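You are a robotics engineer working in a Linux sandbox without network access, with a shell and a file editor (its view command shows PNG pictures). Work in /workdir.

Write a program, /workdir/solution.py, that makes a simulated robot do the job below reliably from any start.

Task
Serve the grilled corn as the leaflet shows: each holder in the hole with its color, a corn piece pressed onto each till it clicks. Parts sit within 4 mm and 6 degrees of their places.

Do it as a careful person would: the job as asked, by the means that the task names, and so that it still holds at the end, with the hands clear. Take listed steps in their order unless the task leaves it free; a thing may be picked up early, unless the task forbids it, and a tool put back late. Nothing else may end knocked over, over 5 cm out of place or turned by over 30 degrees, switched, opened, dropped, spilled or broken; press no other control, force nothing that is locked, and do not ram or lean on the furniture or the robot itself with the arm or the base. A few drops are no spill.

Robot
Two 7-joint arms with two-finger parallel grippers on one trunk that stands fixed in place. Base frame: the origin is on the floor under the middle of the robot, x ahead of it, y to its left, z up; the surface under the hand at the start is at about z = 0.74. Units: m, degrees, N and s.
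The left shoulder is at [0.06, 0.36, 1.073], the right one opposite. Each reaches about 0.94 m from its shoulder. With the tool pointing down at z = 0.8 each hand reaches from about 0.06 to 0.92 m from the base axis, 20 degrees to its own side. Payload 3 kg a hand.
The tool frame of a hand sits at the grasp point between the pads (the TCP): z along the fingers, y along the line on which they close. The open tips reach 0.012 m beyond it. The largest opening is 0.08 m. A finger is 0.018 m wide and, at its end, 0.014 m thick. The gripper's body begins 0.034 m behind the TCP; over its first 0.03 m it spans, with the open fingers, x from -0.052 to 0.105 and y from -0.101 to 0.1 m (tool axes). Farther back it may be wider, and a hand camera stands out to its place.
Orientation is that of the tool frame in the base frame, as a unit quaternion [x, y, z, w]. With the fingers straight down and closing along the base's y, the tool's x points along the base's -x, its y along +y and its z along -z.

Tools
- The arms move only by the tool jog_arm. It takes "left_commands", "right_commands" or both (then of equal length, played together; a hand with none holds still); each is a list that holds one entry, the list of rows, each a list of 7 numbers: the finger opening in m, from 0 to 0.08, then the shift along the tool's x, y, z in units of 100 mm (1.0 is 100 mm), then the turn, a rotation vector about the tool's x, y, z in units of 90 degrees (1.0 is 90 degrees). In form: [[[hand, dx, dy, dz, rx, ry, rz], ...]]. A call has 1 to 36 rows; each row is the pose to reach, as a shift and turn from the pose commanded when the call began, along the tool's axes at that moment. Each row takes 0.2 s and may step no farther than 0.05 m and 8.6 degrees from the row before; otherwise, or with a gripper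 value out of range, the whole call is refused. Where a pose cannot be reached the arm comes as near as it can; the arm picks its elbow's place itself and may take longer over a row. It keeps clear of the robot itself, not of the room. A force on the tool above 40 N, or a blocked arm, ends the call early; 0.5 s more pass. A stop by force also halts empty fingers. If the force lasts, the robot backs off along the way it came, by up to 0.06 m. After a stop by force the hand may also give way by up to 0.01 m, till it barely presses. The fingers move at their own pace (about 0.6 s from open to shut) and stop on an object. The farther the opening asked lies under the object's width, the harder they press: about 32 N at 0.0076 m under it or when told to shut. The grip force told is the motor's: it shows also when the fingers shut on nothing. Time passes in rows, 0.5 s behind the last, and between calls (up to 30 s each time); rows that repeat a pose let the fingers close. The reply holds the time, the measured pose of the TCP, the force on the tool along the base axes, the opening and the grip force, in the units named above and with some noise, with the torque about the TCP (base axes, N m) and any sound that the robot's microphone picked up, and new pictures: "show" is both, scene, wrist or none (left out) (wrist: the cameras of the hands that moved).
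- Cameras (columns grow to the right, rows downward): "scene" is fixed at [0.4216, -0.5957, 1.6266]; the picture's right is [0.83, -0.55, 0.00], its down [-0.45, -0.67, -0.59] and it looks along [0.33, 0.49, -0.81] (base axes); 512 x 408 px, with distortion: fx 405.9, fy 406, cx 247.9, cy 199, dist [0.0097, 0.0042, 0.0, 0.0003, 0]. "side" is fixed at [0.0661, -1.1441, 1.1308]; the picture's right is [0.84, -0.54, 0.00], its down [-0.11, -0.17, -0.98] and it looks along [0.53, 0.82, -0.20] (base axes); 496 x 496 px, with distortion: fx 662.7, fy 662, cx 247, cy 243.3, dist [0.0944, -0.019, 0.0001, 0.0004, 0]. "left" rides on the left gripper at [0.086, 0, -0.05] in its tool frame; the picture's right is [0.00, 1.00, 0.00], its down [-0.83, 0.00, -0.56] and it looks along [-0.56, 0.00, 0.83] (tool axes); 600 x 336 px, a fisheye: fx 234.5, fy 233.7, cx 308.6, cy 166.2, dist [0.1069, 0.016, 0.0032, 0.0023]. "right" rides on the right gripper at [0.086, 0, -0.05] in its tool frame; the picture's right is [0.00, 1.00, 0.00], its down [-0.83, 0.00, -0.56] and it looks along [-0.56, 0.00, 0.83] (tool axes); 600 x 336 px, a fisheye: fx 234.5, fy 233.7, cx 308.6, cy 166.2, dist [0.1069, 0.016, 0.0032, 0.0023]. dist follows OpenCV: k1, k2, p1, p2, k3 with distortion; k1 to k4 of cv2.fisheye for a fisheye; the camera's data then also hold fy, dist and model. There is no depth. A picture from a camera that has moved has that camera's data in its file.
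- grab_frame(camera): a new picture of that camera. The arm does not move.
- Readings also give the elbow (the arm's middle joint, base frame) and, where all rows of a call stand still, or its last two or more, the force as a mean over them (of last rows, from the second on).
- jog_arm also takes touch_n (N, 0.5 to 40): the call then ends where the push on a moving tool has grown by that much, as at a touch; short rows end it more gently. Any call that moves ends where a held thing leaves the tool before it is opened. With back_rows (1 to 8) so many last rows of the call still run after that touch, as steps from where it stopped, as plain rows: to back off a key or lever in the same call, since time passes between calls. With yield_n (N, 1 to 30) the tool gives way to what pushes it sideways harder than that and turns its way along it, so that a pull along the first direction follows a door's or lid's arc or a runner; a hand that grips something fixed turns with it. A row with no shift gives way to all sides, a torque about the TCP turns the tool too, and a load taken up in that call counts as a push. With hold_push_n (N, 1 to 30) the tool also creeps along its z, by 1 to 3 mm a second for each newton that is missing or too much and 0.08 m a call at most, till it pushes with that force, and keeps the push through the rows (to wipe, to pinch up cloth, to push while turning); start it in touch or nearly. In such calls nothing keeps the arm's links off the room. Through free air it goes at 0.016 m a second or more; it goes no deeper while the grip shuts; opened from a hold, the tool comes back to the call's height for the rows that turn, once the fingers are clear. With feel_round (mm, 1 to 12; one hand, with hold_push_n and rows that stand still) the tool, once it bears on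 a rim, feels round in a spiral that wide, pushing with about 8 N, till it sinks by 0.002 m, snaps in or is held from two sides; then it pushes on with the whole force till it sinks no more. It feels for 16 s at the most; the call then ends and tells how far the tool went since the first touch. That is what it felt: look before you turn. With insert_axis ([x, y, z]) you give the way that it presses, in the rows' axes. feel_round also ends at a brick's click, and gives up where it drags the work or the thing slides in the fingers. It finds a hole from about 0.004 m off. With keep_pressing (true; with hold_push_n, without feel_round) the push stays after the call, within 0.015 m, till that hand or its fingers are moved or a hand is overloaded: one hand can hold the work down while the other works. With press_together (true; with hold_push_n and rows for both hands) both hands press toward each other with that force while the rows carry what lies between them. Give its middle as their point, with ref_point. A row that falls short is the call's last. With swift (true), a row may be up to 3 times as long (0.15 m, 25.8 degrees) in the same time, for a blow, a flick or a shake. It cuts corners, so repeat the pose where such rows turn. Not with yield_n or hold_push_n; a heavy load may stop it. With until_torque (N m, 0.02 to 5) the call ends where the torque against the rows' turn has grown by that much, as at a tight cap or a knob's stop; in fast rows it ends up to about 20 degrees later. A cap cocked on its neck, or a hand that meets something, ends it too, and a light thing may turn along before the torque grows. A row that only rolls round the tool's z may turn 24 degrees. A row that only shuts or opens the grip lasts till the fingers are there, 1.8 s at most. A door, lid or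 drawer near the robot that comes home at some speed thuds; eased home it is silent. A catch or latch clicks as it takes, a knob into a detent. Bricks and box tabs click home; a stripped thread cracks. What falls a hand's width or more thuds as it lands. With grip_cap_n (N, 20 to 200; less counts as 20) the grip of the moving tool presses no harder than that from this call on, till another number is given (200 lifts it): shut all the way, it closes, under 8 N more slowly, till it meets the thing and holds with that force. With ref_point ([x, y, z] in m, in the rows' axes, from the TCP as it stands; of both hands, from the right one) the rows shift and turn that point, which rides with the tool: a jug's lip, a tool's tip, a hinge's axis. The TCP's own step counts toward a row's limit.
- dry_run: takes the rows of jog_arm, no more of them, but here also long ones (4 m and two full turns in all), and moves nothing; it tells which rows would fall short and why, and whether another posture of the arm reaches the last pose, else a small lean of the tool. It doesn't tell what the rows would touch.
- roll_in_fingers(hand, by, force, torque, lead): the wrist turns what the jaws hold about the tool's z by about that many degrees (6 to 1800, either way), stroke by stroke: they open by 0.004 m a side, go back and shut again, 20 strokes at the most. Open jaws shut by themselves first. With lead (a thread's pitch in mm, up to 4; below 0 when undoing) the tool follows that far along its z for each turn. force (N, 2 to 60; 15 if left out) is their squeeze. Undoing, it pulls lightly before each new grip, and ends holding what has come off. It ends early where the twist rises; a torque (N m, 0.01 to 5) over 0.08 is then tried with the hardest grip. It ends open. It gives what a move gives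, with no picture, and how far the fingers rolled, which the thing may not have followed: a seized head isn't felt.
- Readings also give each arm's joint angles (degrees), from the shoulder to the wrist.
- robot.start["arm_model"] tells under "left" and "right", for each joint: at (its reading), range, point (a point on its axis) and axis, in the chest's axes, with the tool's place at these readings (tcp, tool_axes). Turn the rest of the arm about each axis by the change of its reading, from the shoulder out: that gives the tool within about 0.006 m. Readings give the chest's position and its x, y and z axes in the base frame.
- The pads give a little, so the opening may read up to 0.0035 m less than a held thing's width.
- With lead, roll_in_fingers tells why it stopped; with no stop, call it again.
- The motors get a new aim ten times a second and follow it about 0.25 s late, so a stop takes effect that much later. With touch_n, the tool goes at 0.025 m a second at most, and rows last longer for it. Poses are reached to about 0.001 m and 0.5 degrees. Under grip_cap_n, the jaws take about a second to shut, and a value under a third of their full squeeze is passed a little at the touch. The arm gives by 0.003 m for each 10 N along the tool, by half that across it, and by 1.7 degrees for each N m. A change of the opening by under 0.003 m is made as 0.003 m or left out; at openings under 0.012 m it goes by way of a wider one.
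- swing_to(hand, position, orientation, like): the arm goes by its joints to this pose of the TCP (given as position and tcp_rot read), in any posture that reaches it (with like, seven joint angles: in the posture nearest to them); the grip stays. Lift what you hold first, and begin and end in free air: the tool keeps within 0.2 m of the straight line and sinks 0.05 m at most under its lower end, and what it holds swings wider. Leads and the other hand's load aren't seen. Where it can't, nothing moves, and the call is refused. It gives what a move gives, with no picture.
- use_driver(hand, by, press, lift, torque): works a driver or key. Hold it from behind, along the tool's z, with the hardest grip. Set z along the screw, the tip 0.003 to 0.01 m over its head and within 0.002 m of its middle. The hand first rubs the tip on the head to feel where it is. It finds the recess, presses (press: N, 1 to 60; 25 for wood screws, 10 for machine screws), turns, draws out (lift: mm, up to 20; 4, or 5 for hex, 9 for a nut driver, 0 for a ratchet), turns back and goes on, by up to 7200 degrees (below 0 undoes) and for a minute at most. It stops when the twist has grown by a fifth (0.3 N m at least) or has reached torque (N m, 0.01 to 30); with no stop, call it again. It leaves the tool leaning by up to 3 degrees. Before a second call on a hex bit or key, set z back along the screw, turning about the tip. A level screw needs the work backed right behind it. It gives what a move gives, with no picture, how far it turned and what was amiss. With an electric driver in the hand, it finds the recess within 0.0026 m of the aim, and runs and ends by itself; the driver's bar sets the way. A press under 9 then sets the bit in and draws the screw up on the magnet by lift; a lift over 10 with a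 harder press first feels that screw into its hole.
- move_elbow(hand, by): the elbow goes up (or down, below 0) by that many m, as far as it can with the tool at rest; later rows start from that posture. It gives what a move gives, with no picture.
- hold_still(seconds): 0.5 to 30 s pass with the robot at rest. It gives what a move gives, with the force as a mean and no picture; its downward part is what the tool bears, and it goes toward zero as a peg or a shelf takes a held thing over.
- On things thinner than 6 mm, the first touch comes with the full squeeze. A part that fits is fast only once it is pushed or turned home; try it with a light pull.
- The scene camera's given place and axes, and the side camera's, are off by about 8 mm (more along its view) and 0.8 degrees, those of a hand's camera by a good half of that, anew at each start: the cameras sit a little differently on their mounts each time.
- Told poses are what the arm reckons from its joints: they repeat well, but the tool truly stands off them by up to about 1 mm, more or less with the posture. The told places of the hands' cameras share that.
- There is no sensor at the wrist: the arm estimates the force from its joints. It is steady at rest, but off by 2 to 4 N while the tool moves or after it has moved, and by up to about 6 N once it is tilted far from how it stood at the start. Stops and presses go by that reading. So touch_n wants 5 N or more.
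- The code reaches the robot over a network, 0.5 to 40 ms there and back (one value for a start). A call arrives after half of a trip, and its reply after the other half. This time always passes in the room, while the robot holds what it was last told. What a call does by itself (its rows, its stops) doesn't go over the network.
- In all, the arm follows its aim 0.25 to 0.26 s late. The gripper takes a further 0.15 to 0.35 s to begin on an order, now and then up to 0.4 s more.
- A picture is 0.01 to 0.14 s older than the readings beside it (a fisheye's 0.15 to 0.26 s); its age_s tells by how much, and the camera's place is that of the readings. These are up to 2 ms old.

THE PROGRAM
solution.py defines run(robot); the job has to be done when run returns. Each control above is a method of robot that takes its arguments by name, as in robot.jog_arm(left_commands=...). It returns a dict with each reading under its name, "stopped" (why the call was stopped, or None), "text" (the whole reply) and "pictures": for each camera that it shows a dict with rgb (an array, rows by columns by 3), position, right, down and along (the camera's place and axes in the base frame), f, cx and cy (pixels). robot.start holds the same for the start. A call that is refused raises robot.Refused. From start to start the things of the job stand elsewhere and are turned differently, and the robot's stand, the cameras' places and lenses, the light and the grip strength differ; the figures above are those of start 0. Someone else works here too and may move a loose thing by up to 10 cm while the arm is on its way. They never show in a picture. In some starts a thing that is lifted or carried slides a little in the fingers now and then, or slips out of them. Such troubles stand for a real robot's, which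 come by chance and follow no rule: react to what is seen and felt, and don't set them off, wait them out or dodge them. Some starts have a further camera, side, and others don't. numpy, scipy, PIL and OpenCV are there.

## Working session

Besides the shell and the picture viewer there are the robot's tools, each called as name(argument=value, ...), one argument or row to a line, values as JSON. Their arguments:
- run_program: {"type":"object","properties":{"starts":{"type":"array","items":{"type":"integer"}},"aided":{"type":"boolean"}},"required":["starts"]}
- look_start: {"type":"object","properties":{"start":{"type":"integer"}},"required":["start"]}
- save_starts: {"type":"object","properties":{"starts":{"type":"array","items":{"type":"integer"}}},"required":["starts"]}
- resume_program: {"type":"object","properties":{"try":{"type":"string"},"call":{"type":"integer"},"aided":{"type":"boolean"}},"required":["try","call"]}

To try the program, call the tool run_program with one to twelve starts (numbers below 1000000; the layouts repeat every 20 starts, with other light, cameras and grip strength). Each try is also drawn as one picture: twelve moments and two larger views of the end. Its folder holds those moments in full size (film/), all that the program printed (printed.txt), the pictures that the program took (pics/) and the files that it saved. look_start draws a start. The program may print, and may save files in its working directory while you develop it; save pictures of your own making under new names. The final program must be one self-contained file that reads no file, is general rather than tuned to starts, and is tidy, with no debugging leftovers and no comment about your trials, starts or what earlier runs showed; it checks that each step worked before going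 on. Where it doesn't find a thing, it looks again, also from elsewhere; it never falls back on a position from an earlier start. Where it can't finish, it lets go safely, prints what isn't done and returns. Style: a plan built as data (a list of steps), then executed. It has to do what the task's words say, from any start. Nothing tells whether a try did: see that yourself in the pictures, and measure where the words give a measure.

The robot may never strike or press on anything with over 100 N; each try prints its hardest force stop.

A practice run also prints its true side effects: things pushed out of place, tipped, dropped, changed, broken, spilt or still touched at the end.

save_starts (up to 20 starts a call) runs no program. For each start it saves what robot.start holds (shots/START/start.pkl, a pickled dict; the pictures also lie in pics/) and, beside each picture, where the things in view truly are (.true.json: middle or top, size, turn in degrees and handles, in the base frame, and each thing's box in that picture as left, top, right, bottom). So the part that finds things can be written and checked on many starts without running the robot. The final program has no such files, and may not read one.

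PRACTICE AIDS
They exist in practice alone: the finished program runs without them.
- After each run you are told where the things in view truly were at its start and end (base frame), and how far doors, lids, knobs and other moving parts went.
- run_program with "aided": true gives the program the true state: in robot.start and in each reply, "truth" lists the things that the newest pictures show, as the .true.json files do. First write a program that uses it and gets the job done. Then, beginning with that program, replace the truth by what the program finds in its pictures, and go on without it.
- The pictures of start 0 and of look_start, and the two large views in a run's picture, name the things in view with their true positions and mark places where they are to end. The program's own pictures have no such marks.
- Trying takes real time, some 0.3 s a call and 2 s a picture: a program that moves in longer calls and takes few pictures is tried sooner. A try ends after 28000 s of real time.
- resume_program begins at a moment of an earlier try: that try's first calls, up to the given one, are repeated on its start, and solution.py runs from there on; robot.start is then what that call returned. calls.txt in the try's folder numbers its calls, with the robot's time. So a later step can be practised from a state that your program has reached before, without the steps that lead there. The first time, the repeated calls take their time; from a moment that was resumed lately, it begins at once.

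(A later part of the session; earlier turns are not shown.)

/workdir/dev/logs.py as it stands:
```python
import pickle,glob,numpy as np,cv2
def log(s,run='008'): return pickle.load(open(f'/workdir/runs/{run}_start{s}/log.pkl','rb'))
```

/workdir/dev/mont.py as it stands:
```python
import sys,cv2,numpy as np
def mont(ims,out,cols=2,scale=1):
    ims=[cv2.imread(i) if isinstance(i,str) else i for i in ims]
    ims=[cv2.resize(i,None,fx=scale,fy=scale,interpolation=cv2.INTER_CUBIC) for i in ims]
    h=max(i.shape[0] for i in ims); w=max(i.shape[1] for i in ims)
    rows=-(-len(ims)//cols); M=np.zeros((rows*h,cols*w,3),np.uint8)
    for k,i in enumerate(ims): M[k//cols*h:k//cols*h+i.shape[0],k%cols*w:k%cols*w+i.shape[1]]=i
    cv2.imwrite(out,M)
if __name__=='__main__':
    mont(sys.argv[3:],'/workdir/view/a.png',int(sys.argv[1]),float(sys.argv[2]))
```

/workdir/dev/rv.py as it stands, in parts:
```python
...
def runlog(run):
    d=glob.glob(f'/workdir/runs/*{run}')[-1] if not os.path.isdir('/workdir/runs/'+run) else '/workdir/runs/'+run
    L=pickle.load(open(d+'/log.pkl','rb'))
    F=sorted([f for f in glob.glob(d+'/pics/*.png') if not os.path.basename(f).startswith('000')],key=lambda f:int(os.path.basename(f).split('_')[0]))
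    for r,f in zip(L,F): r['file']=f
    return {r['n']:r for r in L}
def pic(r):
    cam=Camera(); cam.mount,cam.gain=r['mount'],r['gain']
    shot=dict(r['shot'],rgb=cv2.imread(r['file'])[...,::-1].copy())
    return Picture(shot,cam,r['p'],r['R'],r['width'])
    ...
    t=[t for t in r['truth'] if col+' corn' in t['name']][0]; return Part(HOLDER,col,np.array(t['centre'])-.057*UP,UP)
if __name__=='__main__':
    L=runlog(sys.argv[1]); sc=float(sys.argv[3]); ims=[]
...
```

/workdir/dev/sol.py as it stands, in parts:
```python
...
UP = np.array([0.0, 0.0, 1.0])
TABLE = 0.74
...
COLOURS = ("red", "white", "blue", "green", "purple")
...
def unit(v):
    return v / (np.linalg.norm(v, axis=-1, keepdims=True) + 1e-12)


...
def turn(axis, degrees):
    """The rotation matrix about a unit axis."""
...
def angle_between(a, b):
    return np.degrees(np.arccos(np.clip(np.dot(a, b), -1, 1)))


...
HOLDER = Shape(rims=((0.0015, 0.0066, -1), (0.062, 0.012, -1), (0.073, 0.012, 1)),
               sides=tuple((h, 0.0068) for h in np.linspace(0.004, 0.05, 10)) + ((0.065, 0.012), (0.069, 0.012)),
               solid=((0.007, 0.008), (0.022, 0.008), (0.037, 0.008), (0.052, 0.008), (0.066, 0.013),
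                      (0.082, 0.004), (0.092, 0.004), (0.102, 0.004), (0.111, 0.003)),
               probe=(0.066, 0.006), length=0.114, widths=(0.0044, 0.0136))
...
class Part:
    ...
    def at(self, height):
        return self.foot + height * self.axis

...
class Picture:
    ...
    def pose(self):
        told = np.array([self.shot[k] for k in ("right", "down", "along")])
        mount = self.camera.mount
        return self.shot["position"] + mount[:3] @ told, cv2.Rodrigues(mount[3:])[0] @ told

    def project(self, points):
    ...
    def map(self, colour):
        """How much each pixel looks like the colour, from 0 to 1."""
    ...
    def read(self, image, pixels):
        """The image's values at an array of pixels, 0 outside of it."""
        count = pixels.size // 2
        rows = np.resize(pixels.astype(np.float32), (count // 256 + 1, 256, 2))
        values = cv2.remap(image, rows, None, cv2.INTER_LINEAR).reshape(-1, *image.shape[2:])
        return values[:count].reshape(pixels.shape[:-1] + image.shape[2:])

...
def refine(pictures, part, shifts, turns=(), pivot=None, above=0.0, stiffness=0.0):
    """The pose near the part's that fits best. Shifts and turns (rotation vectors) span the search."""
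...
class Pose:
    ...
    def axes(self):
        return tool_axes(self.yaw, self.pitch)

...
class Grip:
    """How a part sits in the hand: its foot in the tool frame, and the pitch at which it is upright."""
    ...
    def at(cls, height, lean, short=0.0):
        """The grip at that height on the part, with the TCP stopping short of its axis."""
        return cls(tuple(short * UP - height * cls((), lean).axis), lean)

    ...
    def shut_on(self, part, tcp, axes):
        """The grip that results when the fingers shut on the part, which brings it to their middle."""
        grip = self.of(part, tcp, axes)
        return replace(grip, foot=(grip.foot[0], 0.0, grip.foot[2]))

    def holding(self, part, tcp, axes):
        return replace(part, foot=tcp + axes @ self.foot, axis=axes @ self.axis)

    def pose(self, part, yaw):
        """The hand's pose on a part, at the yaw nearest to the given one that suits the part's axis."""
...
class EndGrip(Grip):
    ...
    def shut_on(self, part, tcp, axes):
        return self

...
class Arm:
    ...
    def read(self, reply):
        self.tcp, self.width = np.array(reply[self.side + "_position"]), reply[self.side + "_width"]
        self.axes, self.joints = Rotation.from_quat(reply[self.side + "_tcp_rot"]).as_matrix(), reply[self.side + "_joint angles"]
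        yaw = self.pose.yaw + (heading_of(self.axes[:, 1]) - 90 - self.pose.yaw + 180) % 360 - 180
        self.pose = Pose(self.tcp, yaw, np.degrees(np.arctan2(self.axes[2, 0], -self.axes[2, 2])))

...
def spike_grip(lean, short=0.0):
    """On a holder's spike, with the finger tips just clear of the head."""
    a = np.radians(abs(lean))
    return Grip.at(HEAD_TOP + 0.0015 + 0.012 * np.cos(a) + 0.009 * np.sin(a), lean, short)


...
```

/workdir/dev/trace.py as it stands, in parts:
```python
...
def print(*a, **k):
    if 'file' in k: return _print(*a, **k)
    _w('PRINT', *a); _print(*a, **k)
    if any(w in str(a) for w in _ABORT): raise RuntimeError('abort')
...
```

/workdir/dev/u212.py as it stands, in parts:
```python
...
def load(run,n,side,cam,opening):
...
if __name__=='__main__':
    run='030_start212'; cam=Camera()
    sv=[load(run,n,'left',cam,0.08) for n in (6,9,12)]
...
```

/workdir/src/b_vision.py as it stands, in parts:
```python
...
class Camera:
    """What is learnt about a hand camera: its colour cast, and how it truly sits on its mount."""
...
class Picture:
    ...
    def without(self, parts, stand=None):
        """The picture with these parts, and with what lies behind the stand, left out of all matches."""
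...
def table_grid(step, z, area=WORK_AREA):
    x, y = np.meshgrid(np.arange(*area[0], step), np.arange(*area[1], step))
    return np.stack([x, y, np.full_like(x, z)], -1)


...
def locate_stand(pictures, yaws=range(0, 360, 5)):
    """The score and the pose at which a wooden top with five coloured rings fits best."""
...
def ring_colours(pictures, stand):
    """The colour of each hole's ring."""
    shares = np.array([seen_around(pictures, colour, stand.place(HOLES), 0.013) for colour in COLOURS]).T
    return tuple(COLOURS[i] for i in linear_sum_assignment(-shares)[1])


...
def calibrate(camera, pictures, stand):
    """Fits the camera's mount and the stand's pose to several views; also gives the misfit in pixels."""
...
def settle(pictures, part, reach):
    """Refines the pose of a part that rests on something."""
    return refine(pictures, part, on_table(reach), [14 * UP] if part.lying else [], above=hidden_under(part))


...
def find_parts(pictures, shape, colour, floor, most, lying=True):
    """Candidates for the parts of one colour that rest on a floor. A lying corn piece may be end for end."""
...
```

```bash
cd /workdir/dev; cat ev.py | head -40; cat > helddata.py <<'E'
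from rv import *
out=[]
for d in sorted(glob.glob('/workdir/runs/0*/log.pkl')):
    run=d.split('/')[-2]
    if int(run[:3])<14: continue
    try: L=runlog(run)
    except Exception as e: print(run,e); continue
    base=None
    for k in sorted(L):
        r=L[k]; tags=dict(r['notes'])
        if 'there' in tags:
            c,ring,col,foot,axis,sc=tags['there'][0]
            base=None
            if not c and axis[2]>0.99:
                base=(spike_grip(0).shut_on(Part(HOLDER,col,foot,axis),r['p'],r['R']),col,k)
        elif base and 0.003<r['width']<0.007 and r.get('truth') and 'file' in r:
            g,col,k0=base; t=[t for t in r['truth'] if col+' corn' in t['name']]
            if t and abs(g.lean)<25:
                h=g.holding(Part(HOLDER,col,UP,UP),r['p'],r['R'])
                e=(np.array(t[0]['centre'])-h.middle)@r['R']
                out.append(dict(run=run,k=k,k0=k0,col=col,grip=(g.foot,g.lean),rec={x:r[x] for x in ('shot','file','mount','gain','p','R','width')},centre=np.array(t[0]['centre']),tilt=t[0].get('tilt'),e=e,t=t[0]))
        elif r['width']>0.02 and 'there' not in tags: base=base if k==base[2] else None if base else None if False else None if base is None else None
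    print(run,len(out),end='; ')
pickle.dump(out,open('held.pkl','wb'))
E
sed -i 's/elif r\[.width.\]>0.02 and .there. not in tags: .*/elif r["width"]>0.02: base=None/' helddata.py; python3 helddata.py; python3 - <<'E'
import pickle,numpy as np
np.set_printoptions(suppress=True,precision=1,linewidth=200)
D=pickle.load(open('/workdir/dev/held.pkl','rb')); print(len(D)); print(D[0]['t'])
for d in D:
    if np.abs(d['e']).max()>0.003: print(d['run'],d['k'],d['col'],d['e']*1e3,d['tilt'],'%.0f'%d['grip'][1], '%.0f'%(d['grip'][0][2]*1e3))
E
```

```text
import sys,time,pickle,numpy as np,cv2
np.set_printoptions(suppress=True,precision=2,linewidth=200)
import glob,os
src=''.join(open(f).read() for f in sorted(glob.glob('/workdir/src/*.py')))
open('/workdir/dev/sol.py','w').write(src)
sys.path.insert(0,'/workdir/dev')
from sol import *
from logs import log
from mont import mont
STARTS=[1,2,4,5,9,13,16,18]
def pics(L,side,tag,cam): return [Picture(l['pic'],cam,l['p'],l['R'],l['width']) for l in L if l['side']==side and l['tag'].startswith(tag)]
def tru(L,name):
    T={}
    for l in L:
        for t in l['truth']:
            if name in t['name']:
                if not any(np.linalg.norm(np.array(k)-t['centre'])<.02 for k in T): T[tuple(t['centre'])]=t
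    return list(T.values())
def draw(pic,parts,scale=2):
    im=cv2.resize(np.clip(pic.rgb*255*(0.5+0.5*pic.clear[...,None]),0,255).astype(np.uint8),None,fx=scale,fy=scale,interpolation=cv2.INTER_CUBIC)[...,::-1].copy()
    for p in parts:
        P,w,c=outline(p.shape,p.foot[None],p.axis[None],pic.pose()[0])
        for u in pic.project(P[0][c[0]]):
            if np.abs(u).max()<2000: cv2.circle(im,tuple(((u+.5)*scale-.5).round().astype(int)),1,(255,0,255) if p.colour not in('purple','red') else (0,255,255),-1)
    return im
014_start26 5; 014_start28 10; 014_start4 17; 014_start7 22; 015_start26 27; 015_start30 32; 015_start32 37; 015_start34 45; 015_start40 50; 015_start41 55; 015_start42 60; 015_start43 72; 015_start45 77; 015_start49 82; 015_start51 87; 015_start7 92; 016_start34 102; 016_start40 112; 016_start43 122; 016_start44 154; 016_start48 170; 016_start51 180; 016_start53 190; 016_start55 200; 016_start56 210; 016_start57 220; 016_start58 230; 016_start59 240; 018_start1 244; 018_start12 248; 018_start15 252; 018_start18 256; 018_start4 260; 018_start7 264; 019_start1 274; 019_start12 286; 019_start15 298; 019_start18 310; 019_start44 320; 019_start48 329; 019_start51 341; 019_start7 350; 020_start51 360; 020_start60 372; 020_start61 382; 020_start62 392; 020_start63 402; 020_start65 412; 020_start66 422; 020_start67 432; 020_start69 442; 020_start70 452; 021_start1 461; 021_start10 472; 021_start13 482; 021_start16 493; 021_start18 502; 021_start19 513; 021_start3 527; 021_start4 542; 021_start7 551; 021_start8 561; 022_start0 590; 022_start11 599; 022_start14 607; 022_start2 615; 022_start5 624; 022_start9 630; 023_start0 638; 023_start12 667; 023_start15 680; 023_start6 687; 024_start0 695; 024_start12 703; 024_start15 709; 024_start6 716; 026_start104 725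; 027_start104 771; 027_start107 796; 028_start103 806; 028_start104 820; 028_start107 830; 028_start111 840; 029_start1 849; 029_start12 861; 029_start17 873; 029_start3 885; 029_start6 897; 029_start8 909; 031_start212 919; 031_start213 929; 929
{'name': 'white corn holder', 'centre': [0.626, -0.067, 0.898], 'size': [0.024, 0.024, 0.114], 'yaw': -111.0, 'tilt': 0, 'foot_top_z': [0.841, 0.955]}
015_start34 57 purple [ 3.7 -0.4 23. ] 1 -8 87
015_start34 66 purple [ 1.4 -0.4 22.1] 5 -8 87
015_start34 68 purple [ 1.8 -0.8 24.4] 5 -8 87
015_start34 70 purple [ 1.1 -0.7 24.9] 3 -8 87
015_start34 76 purple [ 2.5 -0.4 23.6] 6 -8 87
015_start34 79 purple [ 3.1 -0.2 23.4] 6 -8 87
015_start34 83 purple [ 2.1 -0.7 26.5] 2 -8 87
015_start34 88 purple [ 2.4 -0.2 16.3] 1 -8 87
015_start43 111 blue [ 0.2 -0.1 23.8] 0 0 87
015_start43 119 blue [-1.9 -0.4 22.8] 3 0 87
015_start43 122 blue [-2.  -0.3 23.2] 3 0 87
015_start43 125 blue [-2.3 -0.7 23. ] 3 0 87
015_start43 134 blue [-3.9 -0.2 21.7] 5 0 87
015_start43 136 blue [-3.  -0.3 22. ] 4 0 87
015_start43 139 blue [-3.6  0.1 22. ] 2 0 87
020_start60 140 blue [ 2.1  0.5 22.1] 1 0 88
020_start60 142 blue [ 1.9 -0.1 21.9] 1 0 88
021_start3 52 white [-1.4  0.3 21.7] 0 -0 88
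021_start3 56 white [-1.4  0.2 21.9] 1 -0 88
021_start3 98 green [-1.4 -0.7 20.9] 1 -1 87
021_start3 100 green [-1.1 -0.7 20.5] 1 -1 87
021_start3 112 green [-2.  -0.2 19. ] 1 -1 87
021_start3 115 green [-1.8 -0.7 19.9] 1 -1 87
021_start3 266 purple [-0.9 -0.1 25. ] 0 0 87
021_start3 268 purple [-0.5  0.3 25.4] 1 0 87
022_start0 56 green [ 4.9 -0.8 23.1] 0 -8 88
022_start0 65 green [ 5.1 -1.6 22.1] 9 -8 88
022_start0 67 green [ 5.6 -0.2 21.6] 9 -8 88
022_start0 69 green [ 5.2 -0.7 22.2] 1 -8 88
022_start0 79 green [ 3.9 -1.3 21. ] 7 -8 88
022_start0 82 green [ 3.8  0.2 20.8] 7 -8 88
022_start0 86 green [ 4.1 -0.3 20. ] 0 -8 88
022_start0 97 green [ 6.1 -1.1 18.5] 11 -8 88
022_start0 100 green [ 6.9 -0.1 18.6] 11 -8 88
022_start0 104 green [ 6.6 -0.2 18.7] 4 -8 88
022_start0 115 green [ 7.4 -1.  17.4] 14 -8 88
022_start0 118 green [ 8.9  0.2 16.6] 14 -8 88
022_start0 122 green [ 8.9  0.1 17.2] 5 -8 88
022_start0 133 green [ 9.5 -0.5 15.4] 16 -8 88
022_start0 136 green [ 9.8  0.3 14.9] 16 -8 88
022_start0 140 green [10.7 -0.4 15.2] 6 -8 88
022_start0 151 green [ 7.6 -1.2 14.4] 13 -8 88
022_start0 154 green [ 8.1 -0.  14.6] 13 -8 88
022_start0 158 green [ 8.2 -0.7 15. ] 3 -8 88
022_start0 168 green [ 7.8 -0.5 13.7] 2 -8 88
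022_start0 191 white [ 5.3 -1.3 18.9] 0 -8 87
022_start0 210 purple [ 2.  -0.8 15.4] 0 -0 87
022_start0 248 purple [ 0.7 -0.6 18.5] 0 0 87
022_start0 266 red [ 2.2 -0.6 21.1] 1 0 87
022_start0 329 blue [ 2.  -0.8 20.3] 0 -0 88
022_start11 74 green [-0.7  0.3 17.1] 0 -0 87
022_start11 155 white [-0.2 -0.1 18.2] 0 0 87
022_start11 177 red [ 0.4  0.1 22.5] 0 0 87
022_start14 56 purple [ 1.   0.  12.9] 0 -8 88
022_start14 100 blue [ 0.6 -0.7 20.8] 0 -0 88
022_start14 121 white [-0.7 -0.3 17. ] 0 0 88
022_start14 138 red [-0.1 -0.5 23.1] 0 -0 88
022_start2 57 red [-0.5  0.5 27.4] 0 0 87
022_start2 80 white [-0.2  0.5 23.8] 0 0 88
022_start2 103 blue [-0.4  0.4 22.9] 0 0 87
022_start2 144 purple [-0.1  0.4 21.8] 0 -0 87
022_start5 74 white [-1.4  1.  20. ] 0 0 87
022_start5 78 white [-1.   0.5 19.8] 0 0 87
022_start5 100 blue [-1.5  1.2 23.3] 0 -0 88
022_start9 81 purple [ 1.3 -0.4 24.8] 0 -0 87
022_start9 103 blue [ 2.3 -0.3 19.9] 0 0 88
022_start9 127 white [ 0.6  0.2 21.5] 0 -0 88
022_start9 149 green [ 0.7 -0.3 16.4] 0 -0 88
023_start0 166 red [ 0.9 -0.7 21.7] 0 -0 87
023_start0 197 blue [ 2.1 -1.5 24.5] 0 -0 88
023_start12 125 red [ 4.   0.6 -0.7] 12 -8 88
023_start12 127 red [ 3.3  0.3 -0.9] 12 -8 88
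023_start12 129 red [ 3.1  0.5 -0.3] 5 -8 88
023_start12 200 red [ 4.6  0.2 -1.2] 15 -8 88
023_start12 203 red [ 4.1  0.3 -1.6] 15 -8 88
023_start12 207 red [ 4.4  0.5 -1.4] 6 -8 88
023_start12 274 red [ 5.7  0.  -1.8] 17 -8 88
023_start12 277 red [ 5.9 -0.  -1.3] 18 -8 88
023_start12 281 red [ 6.2  0.1 -1.6] 9 -8 88
023_start12 417 red [3.3 0.3 1. ] 22 -8 87
023_start12 488 red [3.4 0.8 0.6] 23 -8 87
023_start12 584 white [ 0.3  0.2 19.4] 0 -0 87
023_start12 589 white [ 0.2  0.1 19.8] 0 -0 87
023_start12 656 white [ 9.5  0.1 18.4] 12 -0 87
023_start12 659 white [ 9.1 -0.4 17.9] 12 -0 87
023_start12 661 white [ 9.7 -0.3 17.9] 11 -0 87
023_start12 749 blue [-0.2 -0.1 13.6] 0 -0 87
023_start12 773 green [-1.5  0.5 16.6] 0 0 87
023_start12 841 green [ 6.5  0.2 15.2] 10 0 87
023_start12 843 green [ 5.9  0.4 15.2] 9 0 87
023_start12 846 green [ 6.7 -0.  16. ] 10 0 87
023_start15 100 green [-1.1  0.5 18.6] 0 0 87
023_start15 147 purple [-0.7 -0.1 20.1] 0 0 88
023_start15 211 purple [ 7.5 -0.  19.4] 10 0 88
023_start15 214 purple [ 7.5 -0.  19.3] 10 0 88
023_start15 217 purple [ 7.4  0.1 18.6] 10 0 88
023_start15 409 blue [ 0.4 -0.4 22.4] 0 0 87
023_start15 473 blue [10.1  0.  21.3] 13 0 87
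023_start15 475 blue [11.2 -0.2 21.3] 13 0 87
023_start15 478 blue [10.8  0.  21.4] 13 0 87
023_start6 56 white [ 0.6  0.5 19.3] 0 -0 88
023_start6 80 red [-0.8  0.5 13.5] 0 -0 88
023_start6 214 purple [-0.8  0.5 17. ] 0 -0 87
024_start0 128 red [ 1.9 -1.  12.7] 0 0 87
024_start0 151 blue [ 1.9 -0.6 17.3] 0 -0 87
024_start12 79 white [-0.2 -0.1 21. ] 0 0 87
024_start12 126 green [-1.2 -0.  14. ] 0 -0 88
024_start15 81 green [-1.1  0.2 17. ] 0 -0 87
024_start15 104 red [-0.3  0.5 18.8] 0 0 87
024_start15 127 purple [-0.4  0.4 19.4] 0 0 87
024_start15 150 blue [ 0.1  0.2 13.7] 0 -0 87
024_start6 54 white [ 0.7  0.4 21.1] 0 0 87
024_start6 101 green [-0.3 -0.4 13.2] 0 0 87
024_start6 150 purple [-0.6  0.7 20.3] 0 0 88
026_start104 98 green [ 4.7 -0.1 -0.7] 9 0 88
026_start104 100 green [ 3.8 -0.1 -0.6] 8 0 88
026_start104 103 green [3.7 0.3 0.3] 17 0 88
029_start12 192 white [-2.6  0.1  4.2] 0 -8 88
029_start12 196 white [-3.1 -0.3  4.4] 0 -8 88
029_start8 115 white [ 0.3  0.  21.5] 0 0 87
029_start8 120 white [-0.2 -0.2 22.1] 0 0 87
```

```bash
cd /workdir/dev; cat > hv.py <<'E'
from rv import *
D=pickle.load(open('held.pkl','rb'))
rng=np.random.default_rng(int(sys.argv[1]))
W=[d for d in D if d['col']=='white' and abs(d['e'][2])<.003]; WS=[d for d in D if d['col']=='white' and d['e'][2]>.003]; O=[d for d in D if d['col']!='white']
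print(len(W),len(WS),len(O))
sel=[W[i] for i in rng.choice(len(W),16,False)]+[WS[i] for i in rng.choice(len(WS),8,False)]+[O[i] for i in rng.choice(len(O),12,False)]
ims=[]
for d in sel:
    im=cv2.imread(d['rec']['file']); cx,cy=int(d['rec']['shot']['cx']),int(d['rec']['shot']['cy'])
    c=cv2.resize(im[cy-55:cy+105,cx-40:cx+40],None,fx=2,fy=2,interpolation=cv2.INTER_CUBIC); ims.append(c)
cv2.imwrite('../view/a.png',np.vstack([np.hstack(ims[i:i+12]) for i in (0,12,24)]))
E
python3 hv.py 0
```

```text
144 21 764
```

View /workdir/view/a.png

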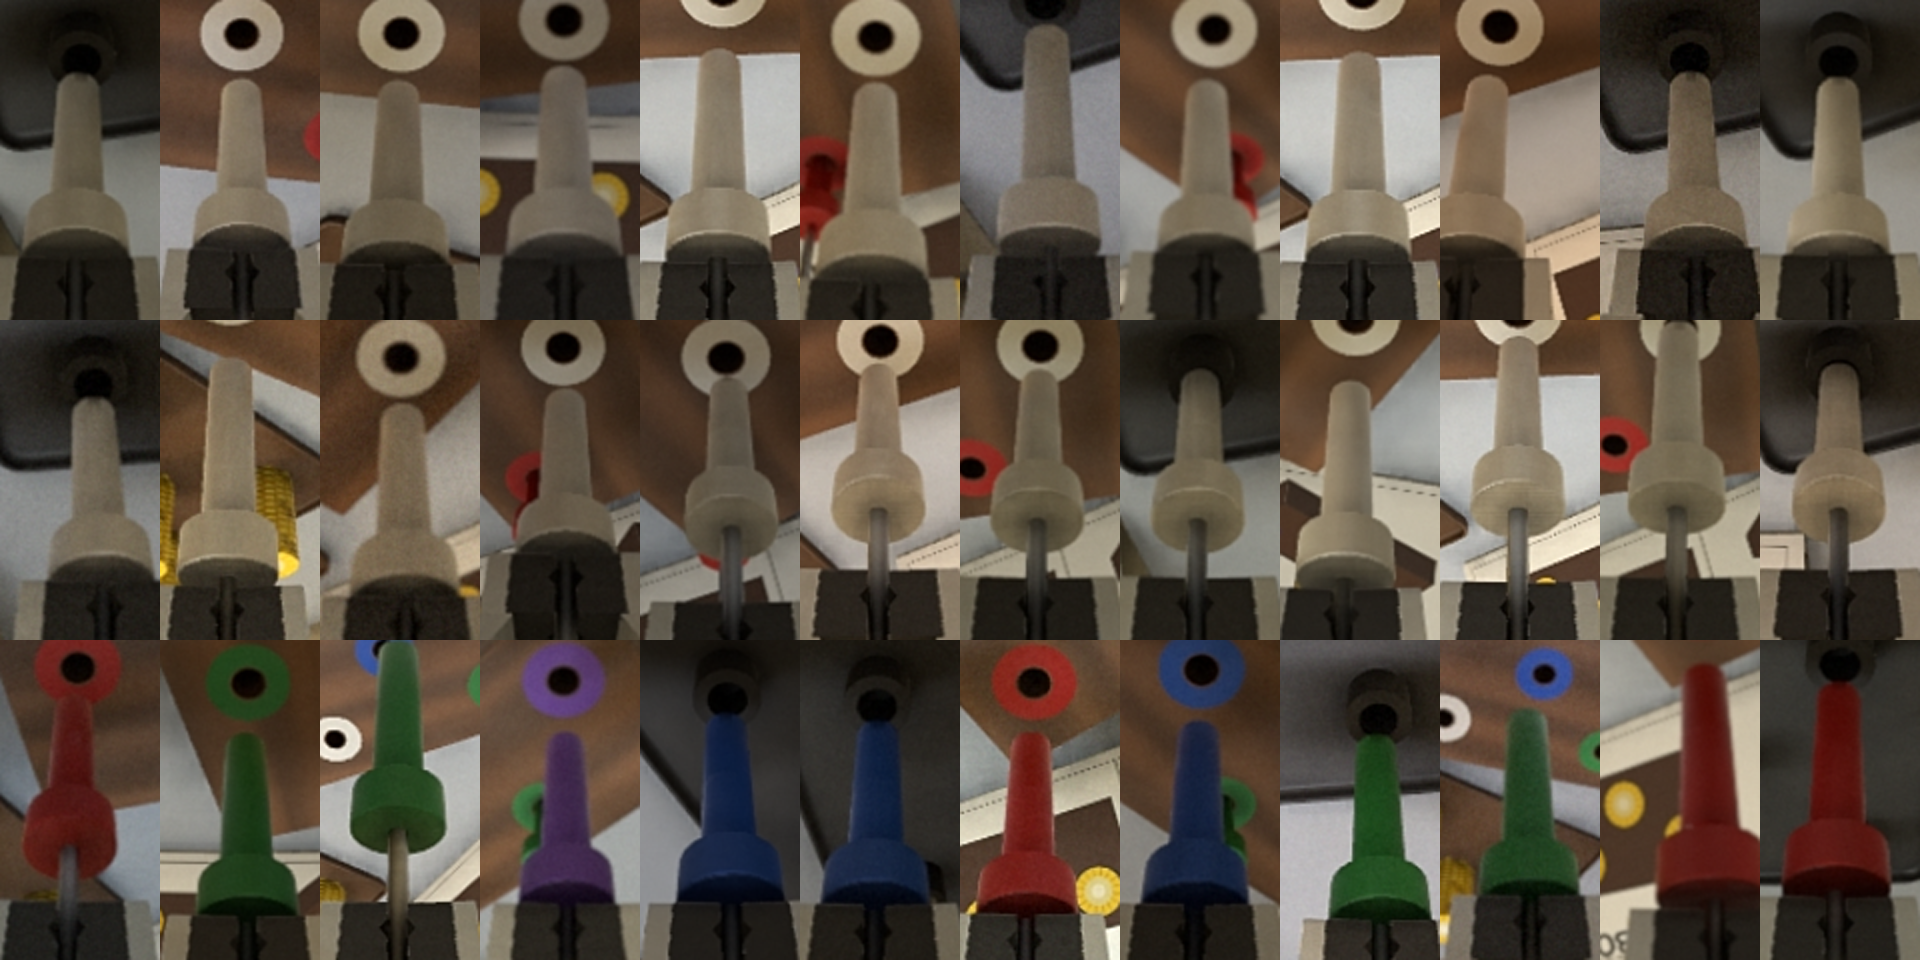

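```bash
cd /workdir/dev; cat > he.py <<'E'
from rv import *
import sol, u212
from multiprocessing import Pool
D=pickle.load(open('held.pkl','rb'))
def hih(picture, holder, shape, knocked=False, gate=0.9, bar=0.04):
    def fit(slid, swung, play):
        swing = turn(closing, swung)
        rims = replace(holder, shape=replace(shape, sides=()), axis=swing @ holder.axis,
                       foot=picture.tcp + swing @ (holder.at(-slid) - picture.tcp))
        rims = refine([picture], rims, [0.0004 * play * np.cross(closing, rims.axis), 0.003 * rims.axis],
                      [play * closing], picture.tcp, stiffness=1.0)
        return refine([picture], replace(rims, shape=shape), [0.002 * closing])
    closing = picture.axes[:, 1]
    return [fit(0,0,2.5)]+[fit(slid,0,play) for play in (0.3,3) for slid in np.arange(0.006,0.031,0.005)]
SH={'old':HOLDER,'edge':replace(HOLDER,rims=HOLDER.rims+((0.0735,-0.012,1),))}
def one(i):
    d=D[i]; P=pic(d['rec']); h=Grip(*d['grip']).holding(Part(HOLDER,d['col'],UP,UP),P.tcp,P.axes); out={}
    for k,sh in SH.items():
        out[k]=[(f.score,(f.middle-d['centre'])@P.axes,(f.foot-h.foot)@P.axes,angle_between(f.axis,UP)) for f in hih(P,h,sh)]
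    return out
if __name__=='__main__':
    pitch=lambda d:np.degrees(np.arctan2(d['rec']['R'][2,0],-d['rec']['R'][2,2]))
    idx=[i for i,d in enumerate(D) if (d['col']=='white' or i%4==0 or d['e'][2]>.003) and abs(d['e'][0])<0.0055 and (d['tilt']<=2)]
    print(len(idx)); t=time.time()
    with Pool(2) as p: R=p.map(one,idx)
    pickle.dump(dict(zip(idx,R)),open('he.pkl','wb')); print(time.time()-t)
E
OMP_NUM_THREADS=1 python3 he.py
cat > he2.py <<'E'
import pickle,numpy as np
np.set_printoptions(suppress=True,precision=2,linewidth=200)
D=pickle.load(open('held.pkl','rb')); R=pickle.load(open('he.pkl','rb'))
def choose(F,gate,bar):
    best=F[0]
    for G in (F[1:6],F[6:]):
        if best[0]<gate:
            o=max(G,key=lambda f:f[0]); best=o if o[0]>best[0]+bar else best
    return best
for k in next(iter(R.values())):
  for white in (True,False):
    for slid in (False,True):
        I=[i for i in R if (D[i]['col']=='white')==white and (D[i]['e'][2]>.003)==slid]
        B=[choose(R[i][k],.9,.04) for i in I]; E=np.array([b[1] for b in B])*1e3; T=np.array([b[3]-D[i]['tilt'] for b,i in zip(B,I)])
        # margin: best right hypothesis minus best wrong one
        M=[max([f[0] for f in R[i][k] if abs(f[1][2])<.0025]+[0])-max([f[0] for f in R[i][k] if abs(f[1][2])>.004]+[0]) for i in I]
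        S=[b[0] for b in B]
        print(k,'white' if white else 'other','slid' if slid else 'fast',len(I),'mean',E.mean(0),'sd',E.std(0),'max',np.abs(E).max(0),'tilt',np.percentile(T,[50,95,100]),'score',np.percentile(S,[0,10,50]),'margin',np.percentile(M,[0,5,25,50]))
E
python3 he2.py
```

```text
355
207.16826605796814
old white fast 142 mean [ 0.14  0.01 -0.04] sd [0.79 0.74 0.73] max [2.46 2.13 2.74] tilt [0.3  0.68 1.29] score [0.4  0.76 0.86] margin [-0.02  0.    0.02  0.07]
old white slid 18 mean [ 0.42 -0.16 -3.99] sd [1.18 0.79 5.92] max [ 2.83  1.7  18.72] tilt [0.29 0.74 1.08] score [0.48 0.65 0.85] margin [-0.19 -0.15  0.05  0.08]
old other fast 145 mean [ 0.02 -0.09 -0.22] sd [0.95 0.78 0.74] max [2.76 2.06 2.36] tilt [0.33 1.15 2.85] score [0.33 0.92 0.96] margin [-0.01  0.02  0.08  0.19]
old other slid 50 mean [-0.53  0.07 -0.32] sd [1.22 0.93 1.18] max [2.83 1.89 3.27] tilt [0.22 1.75 2.9 ] score [0.67 0.75 0.83] margin [-0.02  0.03  0.11  0.17]
edge white fast 142 mean [ 0.25  0.02 -0.64] sd [0.77 0.74 0.58] max [2.17 2.16 2.06] tilt [0.44 0.93 1.19] score [0.45 0.78 0.88] margin [0.05 0.07 0.11 0.14]
edge white slid 18 mean [ 0.41 -0.17 -4.03] sd [1.17 0.8  6.2 ] max [ 2.94  1.73 20.13] tilt [0.33 0.68 0.81] score [0.47 0.6  0.78] margin [-0.71 -0.37  0.    0.06]
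edge other fast 145 mean [ 0.1  -0.08 -0.65] sd [0.93 0.78 0.69] max [2.59 1.97 2.07] tilt [0.45 1.1  1.79] score [0.29 0.84 0.9 ] margin [0.08 0.12 0.18 0.31]
edge other slid 50 mean [-0.52  0.06 -1.75] sd [1.2  0.93 4.41] max [ 2.83  1.86 17.3 ] tilt [0.22 1.4  2.64] score [0.51 0.59 0.65] margin [-0.08 -0.03  0.06  0.15]
```

```bash
cd /workdir/dev; cat > he3.py <<'E'
from rv import *
from multiprocessing import Pool
D=pickle.load(open('held.pkl','rb'))
def shade(picture,holder):
    """step in brightness over the near edge of the head's top face"""
    eye=picture.pose()[0]; front=unit(np.cross(np.cross(holder.axis,eye-holder.foot),holder.axis)); side=np.cross(holder.axis,front)
    a=np.linspace(-0.6,0.6,9)[:,None]; radial=np.cos(a)*front+np.sin(a)*side
    v=picture.rgb.max(-1)
    out=[]
    for dz in np.arange(-0.002,0.0021,0.001):
        wall=picture.read(v,picture.project(holder.at(0.0705+dz)+0.012*radial)); face=picture.read(v,picture.project(holder.at(0.074+dz)+0.009*radial))
        out.append(np.percentile(1-face/(wall+1e-3),20))
    return out
def one(i):
    d=D[i]; P=pic(d['rec']); h=Grip(*d['grip']).holding(Part(HOLDER,d['col'],UP,UP),P.tcp,P.axes)
    return shade(P,h)
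if __name__=='__main__':
    with Pool(2) as p: R=np.array(p.map(one,range(len(D))))
    for col in COLOURS:
        for name,f in (('fast',lambda d:d['e'][2]<.003 and abs(d['e'][0])<.003),('swung',lambda d:d['e'][2]<.003 and abs(d['e'][0])>=.003),('slid',lambda d:d['e'][2]>.003)):
            I=[i for i,d in enumerate(D) if d['col']==col and f(d)]
            if I: print(col,name,len(I),np.percentile(R[I].max(1),[0,1,5,50,95,99,100]), 'at0',np.percentile(R[I,2],[0,5,50,95,100]))
    for i,d in enumerate(D):
        if (d['e'][2]<.003)!=(R[i].max()>.22): print(d['run'],d['k'],d['col'],d['e']*1e3,d['tilt'],'%.0f'%d['grip'][1],R[i])
E
OMP_NUM_THREADS=1 python3 he3.py
```

```text
red fast 161 [0.43 0.47 0.52 0.64 0.73 0.76 0.76] at0 [-0.01  0.29  0.51  0.62  0.69]
red swung 11 [0.51 0.52 0.53 0.61 0.66 0.68 0.69] at0 [-0.01  0.    0.48  0.53  0.54]
red slid 8 [-0.21 -0.2  -0.14  0.02  0.12  0.12  0.12] at0 [-0.32 -0.26 -0.03  0.04  0.04]
white fast 144 [0.43 0.46 0.52 0.64 0.73 0.74 0.76] at0 [0.09 0.36 0.5  0.61 0.67]
white slid 21 [-0.29 -0.28 -0.23 -0.02  0.48  0.52  0.53] at0 [-0.87 -0.74 -0.19  0.35  0.39]
blue fast 142 [0.32 0.35 0.51 0.67 0.75 0.77 0.78] at0 [0.15 0.3  0.54 0.64 0.67]
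blue slid 22 [-1.12 -1.1  -1.03 -0.11  0.09  0.14  0.16] at0 [-1.5  -1.38 -0.4  -0.01  0.03]
green fast 200 [0.21 0.44 0.5  0.65 0.75 0.78 0.78] at0 [0.03 0.29 0.52 0.66 0.75]
green swung 3 [0.62 0.62 0.62 0.65 0.68 0.68 0.68] at0 [0.52 0.53 0.56 0.59 0.6 ]
green slid 34 [-1.77 -1.55 -1.09 -0.13  0.09  0.09  0.09] at0 [-2.53 -2.12 -0.24  0.05  0.07]
purple fast 161 [0.46 0.49 0.54 0.66 0.75 0.77 0.78] at0 [0.27 0.4  0.55 0.66 0.75]
purple slid 22 [-0.96 -0.95 -0.91 -0.16  0.02  0.08  0.09] at0 [-1.5  -1.41 -0.19 -0.01  0.06]
022_start2 80 white [-0.16  0.52 23.8 ] 0 0 [-0.34 -0.07  0.04  0.26  0.35]
023_start0 52 green [ 2.43 -0.12 -0.24] 0 -8 [-0.15 -0.26  0.03  0.11  0.21]
029_start12 192 white [-2.57  0.08  4.18] 0 -8 [0.3  0.32 0.35 0.42 0.48]
029_start12 196 white [-3.08 -0.32  4.38] 0 -8 [0.28 0.32 0.39 0.45 0.53]
```

```bash
cd /workdir/dev; python3 - <<'E'
import pickle,numpy as np
np.set_printoptions(suppress=True,precision=2,linewidth=200)
D=pickle.load(open('held.pkl','rb')); R=pickle.load(open('he.pkl','rb'))
for i in R:
    d=D[i]
    if d['col']=='white' and d['e'][2]>.003:
        print(d['run'],d['k'],'%.0f'%(d['e'][2]*1e3),'|',' '.join('%.2f(%+.0f,%.1f)'%(f[0],f[1][2]*1e3,f[3]) for f in R[i]['old']))
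E
```

```text
021_start3 52 22 | 0.55(-21,0.2) 0.62(-16,0.2) 0.54(-11,0.2) 0.42(-7,0.2) 0.36(-2,0.2) 0.32(+1,0.1) 0.63(-16,0.8) 0.59(-11,0.9) 0.53(-6,1.4) 0.42(-1,0.9) 0.54(+1,2.3)
021_start3 56 22 | 0.68(-21,0.9) 0.72(-14,0.3) 0.78(-11,0.3) 0.90(-2,0.4) 0.90(-2,0.4) 0.90(-1,0.5) 0.80(-15,3.7) 0.84(-9,1.5) 0.90(-2,0.6) 0.91(-1,0.6) 0.91(-0,0.7)
022_start0 191 19 | 0.64(-19,0.5) 0.73(-12,0.3) 0.73(-6,0.3) 0.89(+0,0.3) 0.89(+0,0.4) 0.88(+2,0.1) 0.79(-12,4.8) 0.83(-5,2.5) 0.91(-0,0.7) 0.90(-0,0.7) 0.86(+3,0.1)
022_start11 155 18 | 0.54(-17,1.7) 0.62(-11,0.2) 0.62(-8,0.2) 0.86(+0,0.2) 0.86(+0,0.2) 0.85(+3,0.1) 0.72(-13,4.6) 0.60(-7,2.3) 0.85(-0,0.4) 0.85(+0,0.3) 0.79(+6,1.1)
022_start14 121 17 | 0.60(-14,1.1) 0.58(-13,0.1) 0.79(-1,0.3) 0.79(-0,0.2) 0.79(-0,0.1) 0.58(+7,0.1) 0.69(-10,3.4) 0.79(-1,0.3) 0.79(-1,0.3) 0.79(+0,0.2) 0.69(+7,1.6)
022_start2 80 24 | 0.59(-24,1.4) 0.70(-16,0.1) 0.68(-12,0.1) 0.69(-8,0.1) 0.88(-0,0.1) 0.89(+0,0.1) 0.72(-15,4.0) 0.74(-10,4.0) 0.69(-9,2.2) 0.90(-1,1.2) 0.90(-0,0.9)
022_start5 74 20 | 0.40(-19,0.4) 0.48(-13,0.4) 0.48(-10,0.4) 0.39(-6,0.4) 0.23(-0,0.4) 0.20(+2,0.5) 0.48(-14,0.5) 0.49(-10,0.7) 0.44(-4,1.4) 0.30(+1,1.4) 0.26(+4,1.4)
022_start5 78 20 | 0.59(-19,0.6) 0.69(-12,0.2) 0.73(-9,0.3) 0.85(-0,0.2) 0.85(+0,0.2) 0.84(+1,0.4) 0.75(-13,1.7) 0.77(-9,2.3) 0.85(-2,2.1) 0.85(+0,0.1) 0.84(+1,0.2)
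022_start9 127 22 | 0.61(-20,0.7) 0.72(-14,0.3) 0.73(-12,0.3) 0.91(-1,0.4) 0.91(-1,0.3) 0.91(-0,0.3) 0.76(-14,3.9) 0.78(-10,2.9) 0.92(-2,0.7) 0.91(-1,0.3) 0.90(+0,0.3)
023_start12 584 19 | 0.66(-19,0.7) 0.68(-13,0.1) 0.64(-11,0.2) 0.45(-0,0.1) 0.44(+0,0.1) 0.38(+3,0.2) 0.68(-13,0.3) 0.68(-10,1.2) 0.53(-0,1.2) 0.54(+1,1.2) 0.66(+3,3.0)
023_start12 589 20 | 0.54(-20,0.4) 0.68(-13,0.2) 0.77(-6,0.2) 0.86(-1,0.2) 0.86(-0,0.2) 0.75(+4,0.2) 0.78(-13,3.9) 0.79(-7,1.9) 0.86(-1,0.3) 0.86(-0,0.2) 0.83(+1,0.2)
023_start6 56 19 | 0.64(-19,0.5) 0.67(-13,0.6) 0.73(-7,0.6) 0.83(-1,0.6) 0.83(-1,0.6) 0.77(+4,0.6) 0.75(-13,4.1) 0.72(-7,2.0) 0.84(-1,0.5) 0.85(-0,0.4) 0.83(+2,0.1)
024_start12 79 21 | 0.58(-21,0.4) 0.70(-16,0.2) 0.78(-7,0.2) 0.90(-1,0.2) 0.89(-1,0.1) 0.88(+0,0.2) 0.77(-13,3.6) 0.80(-8,1.8) 0.90(-1,0.1) 0.89(-0,0.2) 0.88(+0,0.2)
024_start6 54 21 | 0.60(-21,0.3) 0.68(-16,0.3) 0.69(-9,0.3) 0.89(-1,0.3) 0.88(-1,0.3) 0.78(+4,0.4) 0.74(-12,4.4) 0.80(-7,2.6) 0.87(-3,1.9) 0.88(-1,0.3) 0.78(+4,0.4)
029_start12 192 4 | 0.80(-3,0.6) 0.80(-3,0.3) 0.33(+10,0.4) 0.34(+11,0.4) 0.27(+15,0.4) 0.14(+22,0.4) 0.80(-2,0.7) 0.75(+6,3.9) 0.35(+11,1.4) 0.20(+17,1.4) 0.14(+21,0.6)
029_start12 196 4 | 0.91(-3,1.1) 0.91(-3,0.6) 0.23(+10,0.4) 0.27(+11,0.4) 0.24(+18,0.4) 0.28(+21,0.4) 0.89(-2,1.1) 0.22(+9,1.3) 0.26(+11,1.3) 0.32(+15,3.2) 0.22(+22,1.2)
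029_start8 115 22 | 0.63(-20,1.2) 0.73(-13,0.5) 0.72(-12,0.5) 0.67(-6,0.5) 0.64(+0,0.5) 0.64(+1,0.5) 0.73(-14,0.6) 0.73(-10,0.7) 0.77(-7,1.4) 0.71(+1,1.4) 0.72(+2,1.4)
029_start8 120 22 | 0.50(-21,0.4) 0.62(-15,0.1) 0.68(-11,0.0) 0.83(-1,0.1) 0.83(-1,0.1) 0.82(-0,0.1) 0.72(-14,4.0) 0.69(-11,4.3) 0.85(-2,1.6) 0.84(-1,1.4) 0.84(-1,1.4)
```

```bash
cd /workdir/dev; cat > u212c.py <<'E'
from u212 import *
run='030_start212'; cams={'left':Camera(),'right':Camera()}
for side,a,b in (('left',(6,9,12),(15,17,20,22,25)),('right',(30,33,35),(38,40,43,45,48))):
    cam=cams[side]; sv=[load(run,n,side,cam,0.08) for n in a]
    sc,stand=locate_stand(sv); stand=replace(stand,colours=ring_colours(sv,stand))
    stand,mis=calibrate(cam,[load(run,n,side,cam,0.08) for n in b],stand)
P=[load(run,n,'left',cams['left'],0.025).without([],stand) for n in (195,198,200,203,205,207,231,233,235)]+[load(run,n,'right',cams['right'],0.08).without([],stand) for n in (181,183,187,190,192)]
T=Part(HOLDER,'white',np.array([.506,.421,TABLE]),UP)
ims=[]
for p in P:
    px=p.project(T.middle); f=settle([p],T,0.006); print(p.tcp*1e3,px,'%.2f'%f.score,(f.foot-T.foot)*1e3)
    if 0<px[0]<600 and 0<px[1]<336:
        im=np.pad(p.shot['rgb'][...,::-1],((50,50),(50,50),(0,0))); x,y=px.astype(int)+50; ims.append(cv2.resize(im[y-50:y+50,x-50:x+50],None,fx=3,fy=3,interpolation=cv2.INTER_CUBIC))
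f=settle(P,T,0.006); print(f)
spots=table_grid(0.004,TABLE).reshape(-1,3); spots=spots[np.linalg.norm(spots-T.foot,axis=1)<.1]
for g in find_parts(P,HOLDER,'white',spots,1): print(g.foot*1e3,g.axis,g.score)
cv2.imwrite('/workdir/view/a.png',np.hstack(ims))
E
python3 u212c.py; cat sub.py; grep -n "def holder_in_hand" -A32 ../src/b_vision.py
```

```text
[ 679.36  438.97 1021.3 ] [286.78 -68.1 ] 0.00 [-9.74 -9.74  0.  ]
[ 658.05  140.02 1030.56] [513.01  22.2 ] 0.53 [-0.52  1.44  0.  ]
[ 499.62  219.61 1031.44] [444.76 145.72] 0.45 [-0.2   0.55  0.  ]
[ 580.25  439.9  1050.67] [291.69  83.53] 0.73 [-0.06  0.06  0.  ]
[ 760.01  220.24 1020.29] [ 501.24 -122.46] 0.00 [-9.74 -9.74  0.  ]
[ 480.36   18.45 1051.04] [533.24 144.68] 0.57 [-0.3   2.34  0.  ]
[ 519.24  419.81 1031.84] [306.56  83.72] 0.84 [ 1.3  -0.05  0.  ]
[ 729.4   329.67 1030.49] [ 395.92 -112.31] 0.00 [-9.74 -9.74  0.  ]
[ 569.63   80.33 1052.5 ] [536.05  62.81] 0.59 [-0.36  1.43  0.  ]
[ 566.57   -3.14 1021.44] [595.85 -55.51] 0.00 [-9.74 -9.74  0.  ]
[ 582.23  -64.92 1022.05] [452.45 259.59] 0.75 [-0.24  8.28  0.  ]
[ 680.08 -440.58 1021.62] [713.76  59.72] 0.00 [-9.36 -9.36  0.  ]
[ 660.25 -139.78 1031.43] [623.72  57.97] 0.00 [-9.36 -9.36  0.  ]
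[ 500.02 -220.03 1030.84] [614.   154.37] 0.00 [-9.36 -9.36  0.  ]
Part(shape=Shape(rims=((0.0015, 0.0066, -1), (0.062, 0.012, -1), (0.073, 0.012, 1)), sides=((np.float64(0.004), 0.0068), (np.float64(0.009111111111111111), 0.0068), (np.float64(0.014222222222222223), 0.0068), (np.float64(0.019333333333333334), 0.0068), (np.float64(0.024444444444444446), 0.0068), (np.float64(0.029555555555555557), 0.0068), (np.float64(0.034666666666666665), 0.0068), (np.float64(0.03977777777777779), 0.0068), (np.float64(0.044888888888888895), 0.0068), (np.float64(0.05), 0.0068), (0.065, 0.012), (0.069, 0.012)), solid=((0.007, 0.008), (0.022, 0.008), (0.037, 0.008), (0.052, 0.008), (0.066, 0.013), (0.082, 0.004), (0.092, 0.004), (0.102, 0.004), (0.111, 0.003)), probe=(0.066, 0.006), length=0.114, widths=(0.0044, 0.0136)), colour='white', foot=array([0.51, 0.42, 0.74]), axis=array([0., 0., 1.]), score=np.float32(0.64467925), end_known=False)
[505.76 421.71 740.  ] [0. 0. 1.] 0.6449118
def sub(f,*pairs):
    f='/workdir/'+f; s=open(f).read()
    for a,b in pairs:
        assert s.count(a)==1,(f,a,s.count(a)); s=s.replace(a,b)
    open(f,'w').write(s)
def cut(f,a,b,new):
    f='/workdir/'+f; s=open(f).read(); i=s.index(a); j=s.index(b,i) if b else len(s)
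    open(f,'w').write(s[:i]+new+s[j:])
409:def holder_in_hand(picture, holder, knocked):
410-    """The pose of a held holder, which may have slid down between the pads or, if knocked, swung about them.
411-
412-    The rims tell that; the flanks only tell the place along the line on which the fingers close.
413-    """
414-    def fit(slid, swung, play):
415-        swing = turn(closing, swung)
416-        rims = replace(holder, shape=replace(HOLDER, sides=()), axis=swing @ holder.axis,
417-                       foot=picture.tcp + swing @ (holder.at(-slid) - picture.tcp))
418-        rims = refine([picture], rims, [0.0004 * play * np.cross(closing, rims.axis), 0.003 * rims.axis],
419-                      [play * closing], picture.tcp, stiffness=1.0)
420-        return refine([picture], replace(rims, shape=HOLDER), [0.002 * closing])
421-
422-    def end_fits(part):
423-        end = replace(part, shape=replace(HOLDER, rims=HOLDER.rims[:1], sides=()))
424-        total, weight = match([picture], end, part.foot[None], part.axis[None], 4.0)
425-        return total[0] > 0.85 * weight[0]
426-
427-    closing = picture.axes[:, 1]
428-    best = fit(0, 0, 2.5)
429-    if knocked and not end_fits(best):
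430-        swings = (fit(0, swung, 2.5) for swung in range(-20, 21, 4))
431-        return max(filter(end_fits, swings), key=lambda part: part.score, default=best)
432-    for play in (0.3, 3):
433-        if best.score < 0.9:    # the plainer explanation stands unless another fits clearly better
434-            other = max((fit(slid, 0, play) for slid in np.arange(0.006, 0.031, 0.005)), key=lambda part: part.score)
435-            best = other if other.score > best.score + 0.04 else best
436-    return best
437-
438-
439-def corn_in_hand(picture, before, corn):
440-    """The pose of a held corn piece, from its kernels as the picture before the grip showed them."""
441-    def pattern(of, points):
```

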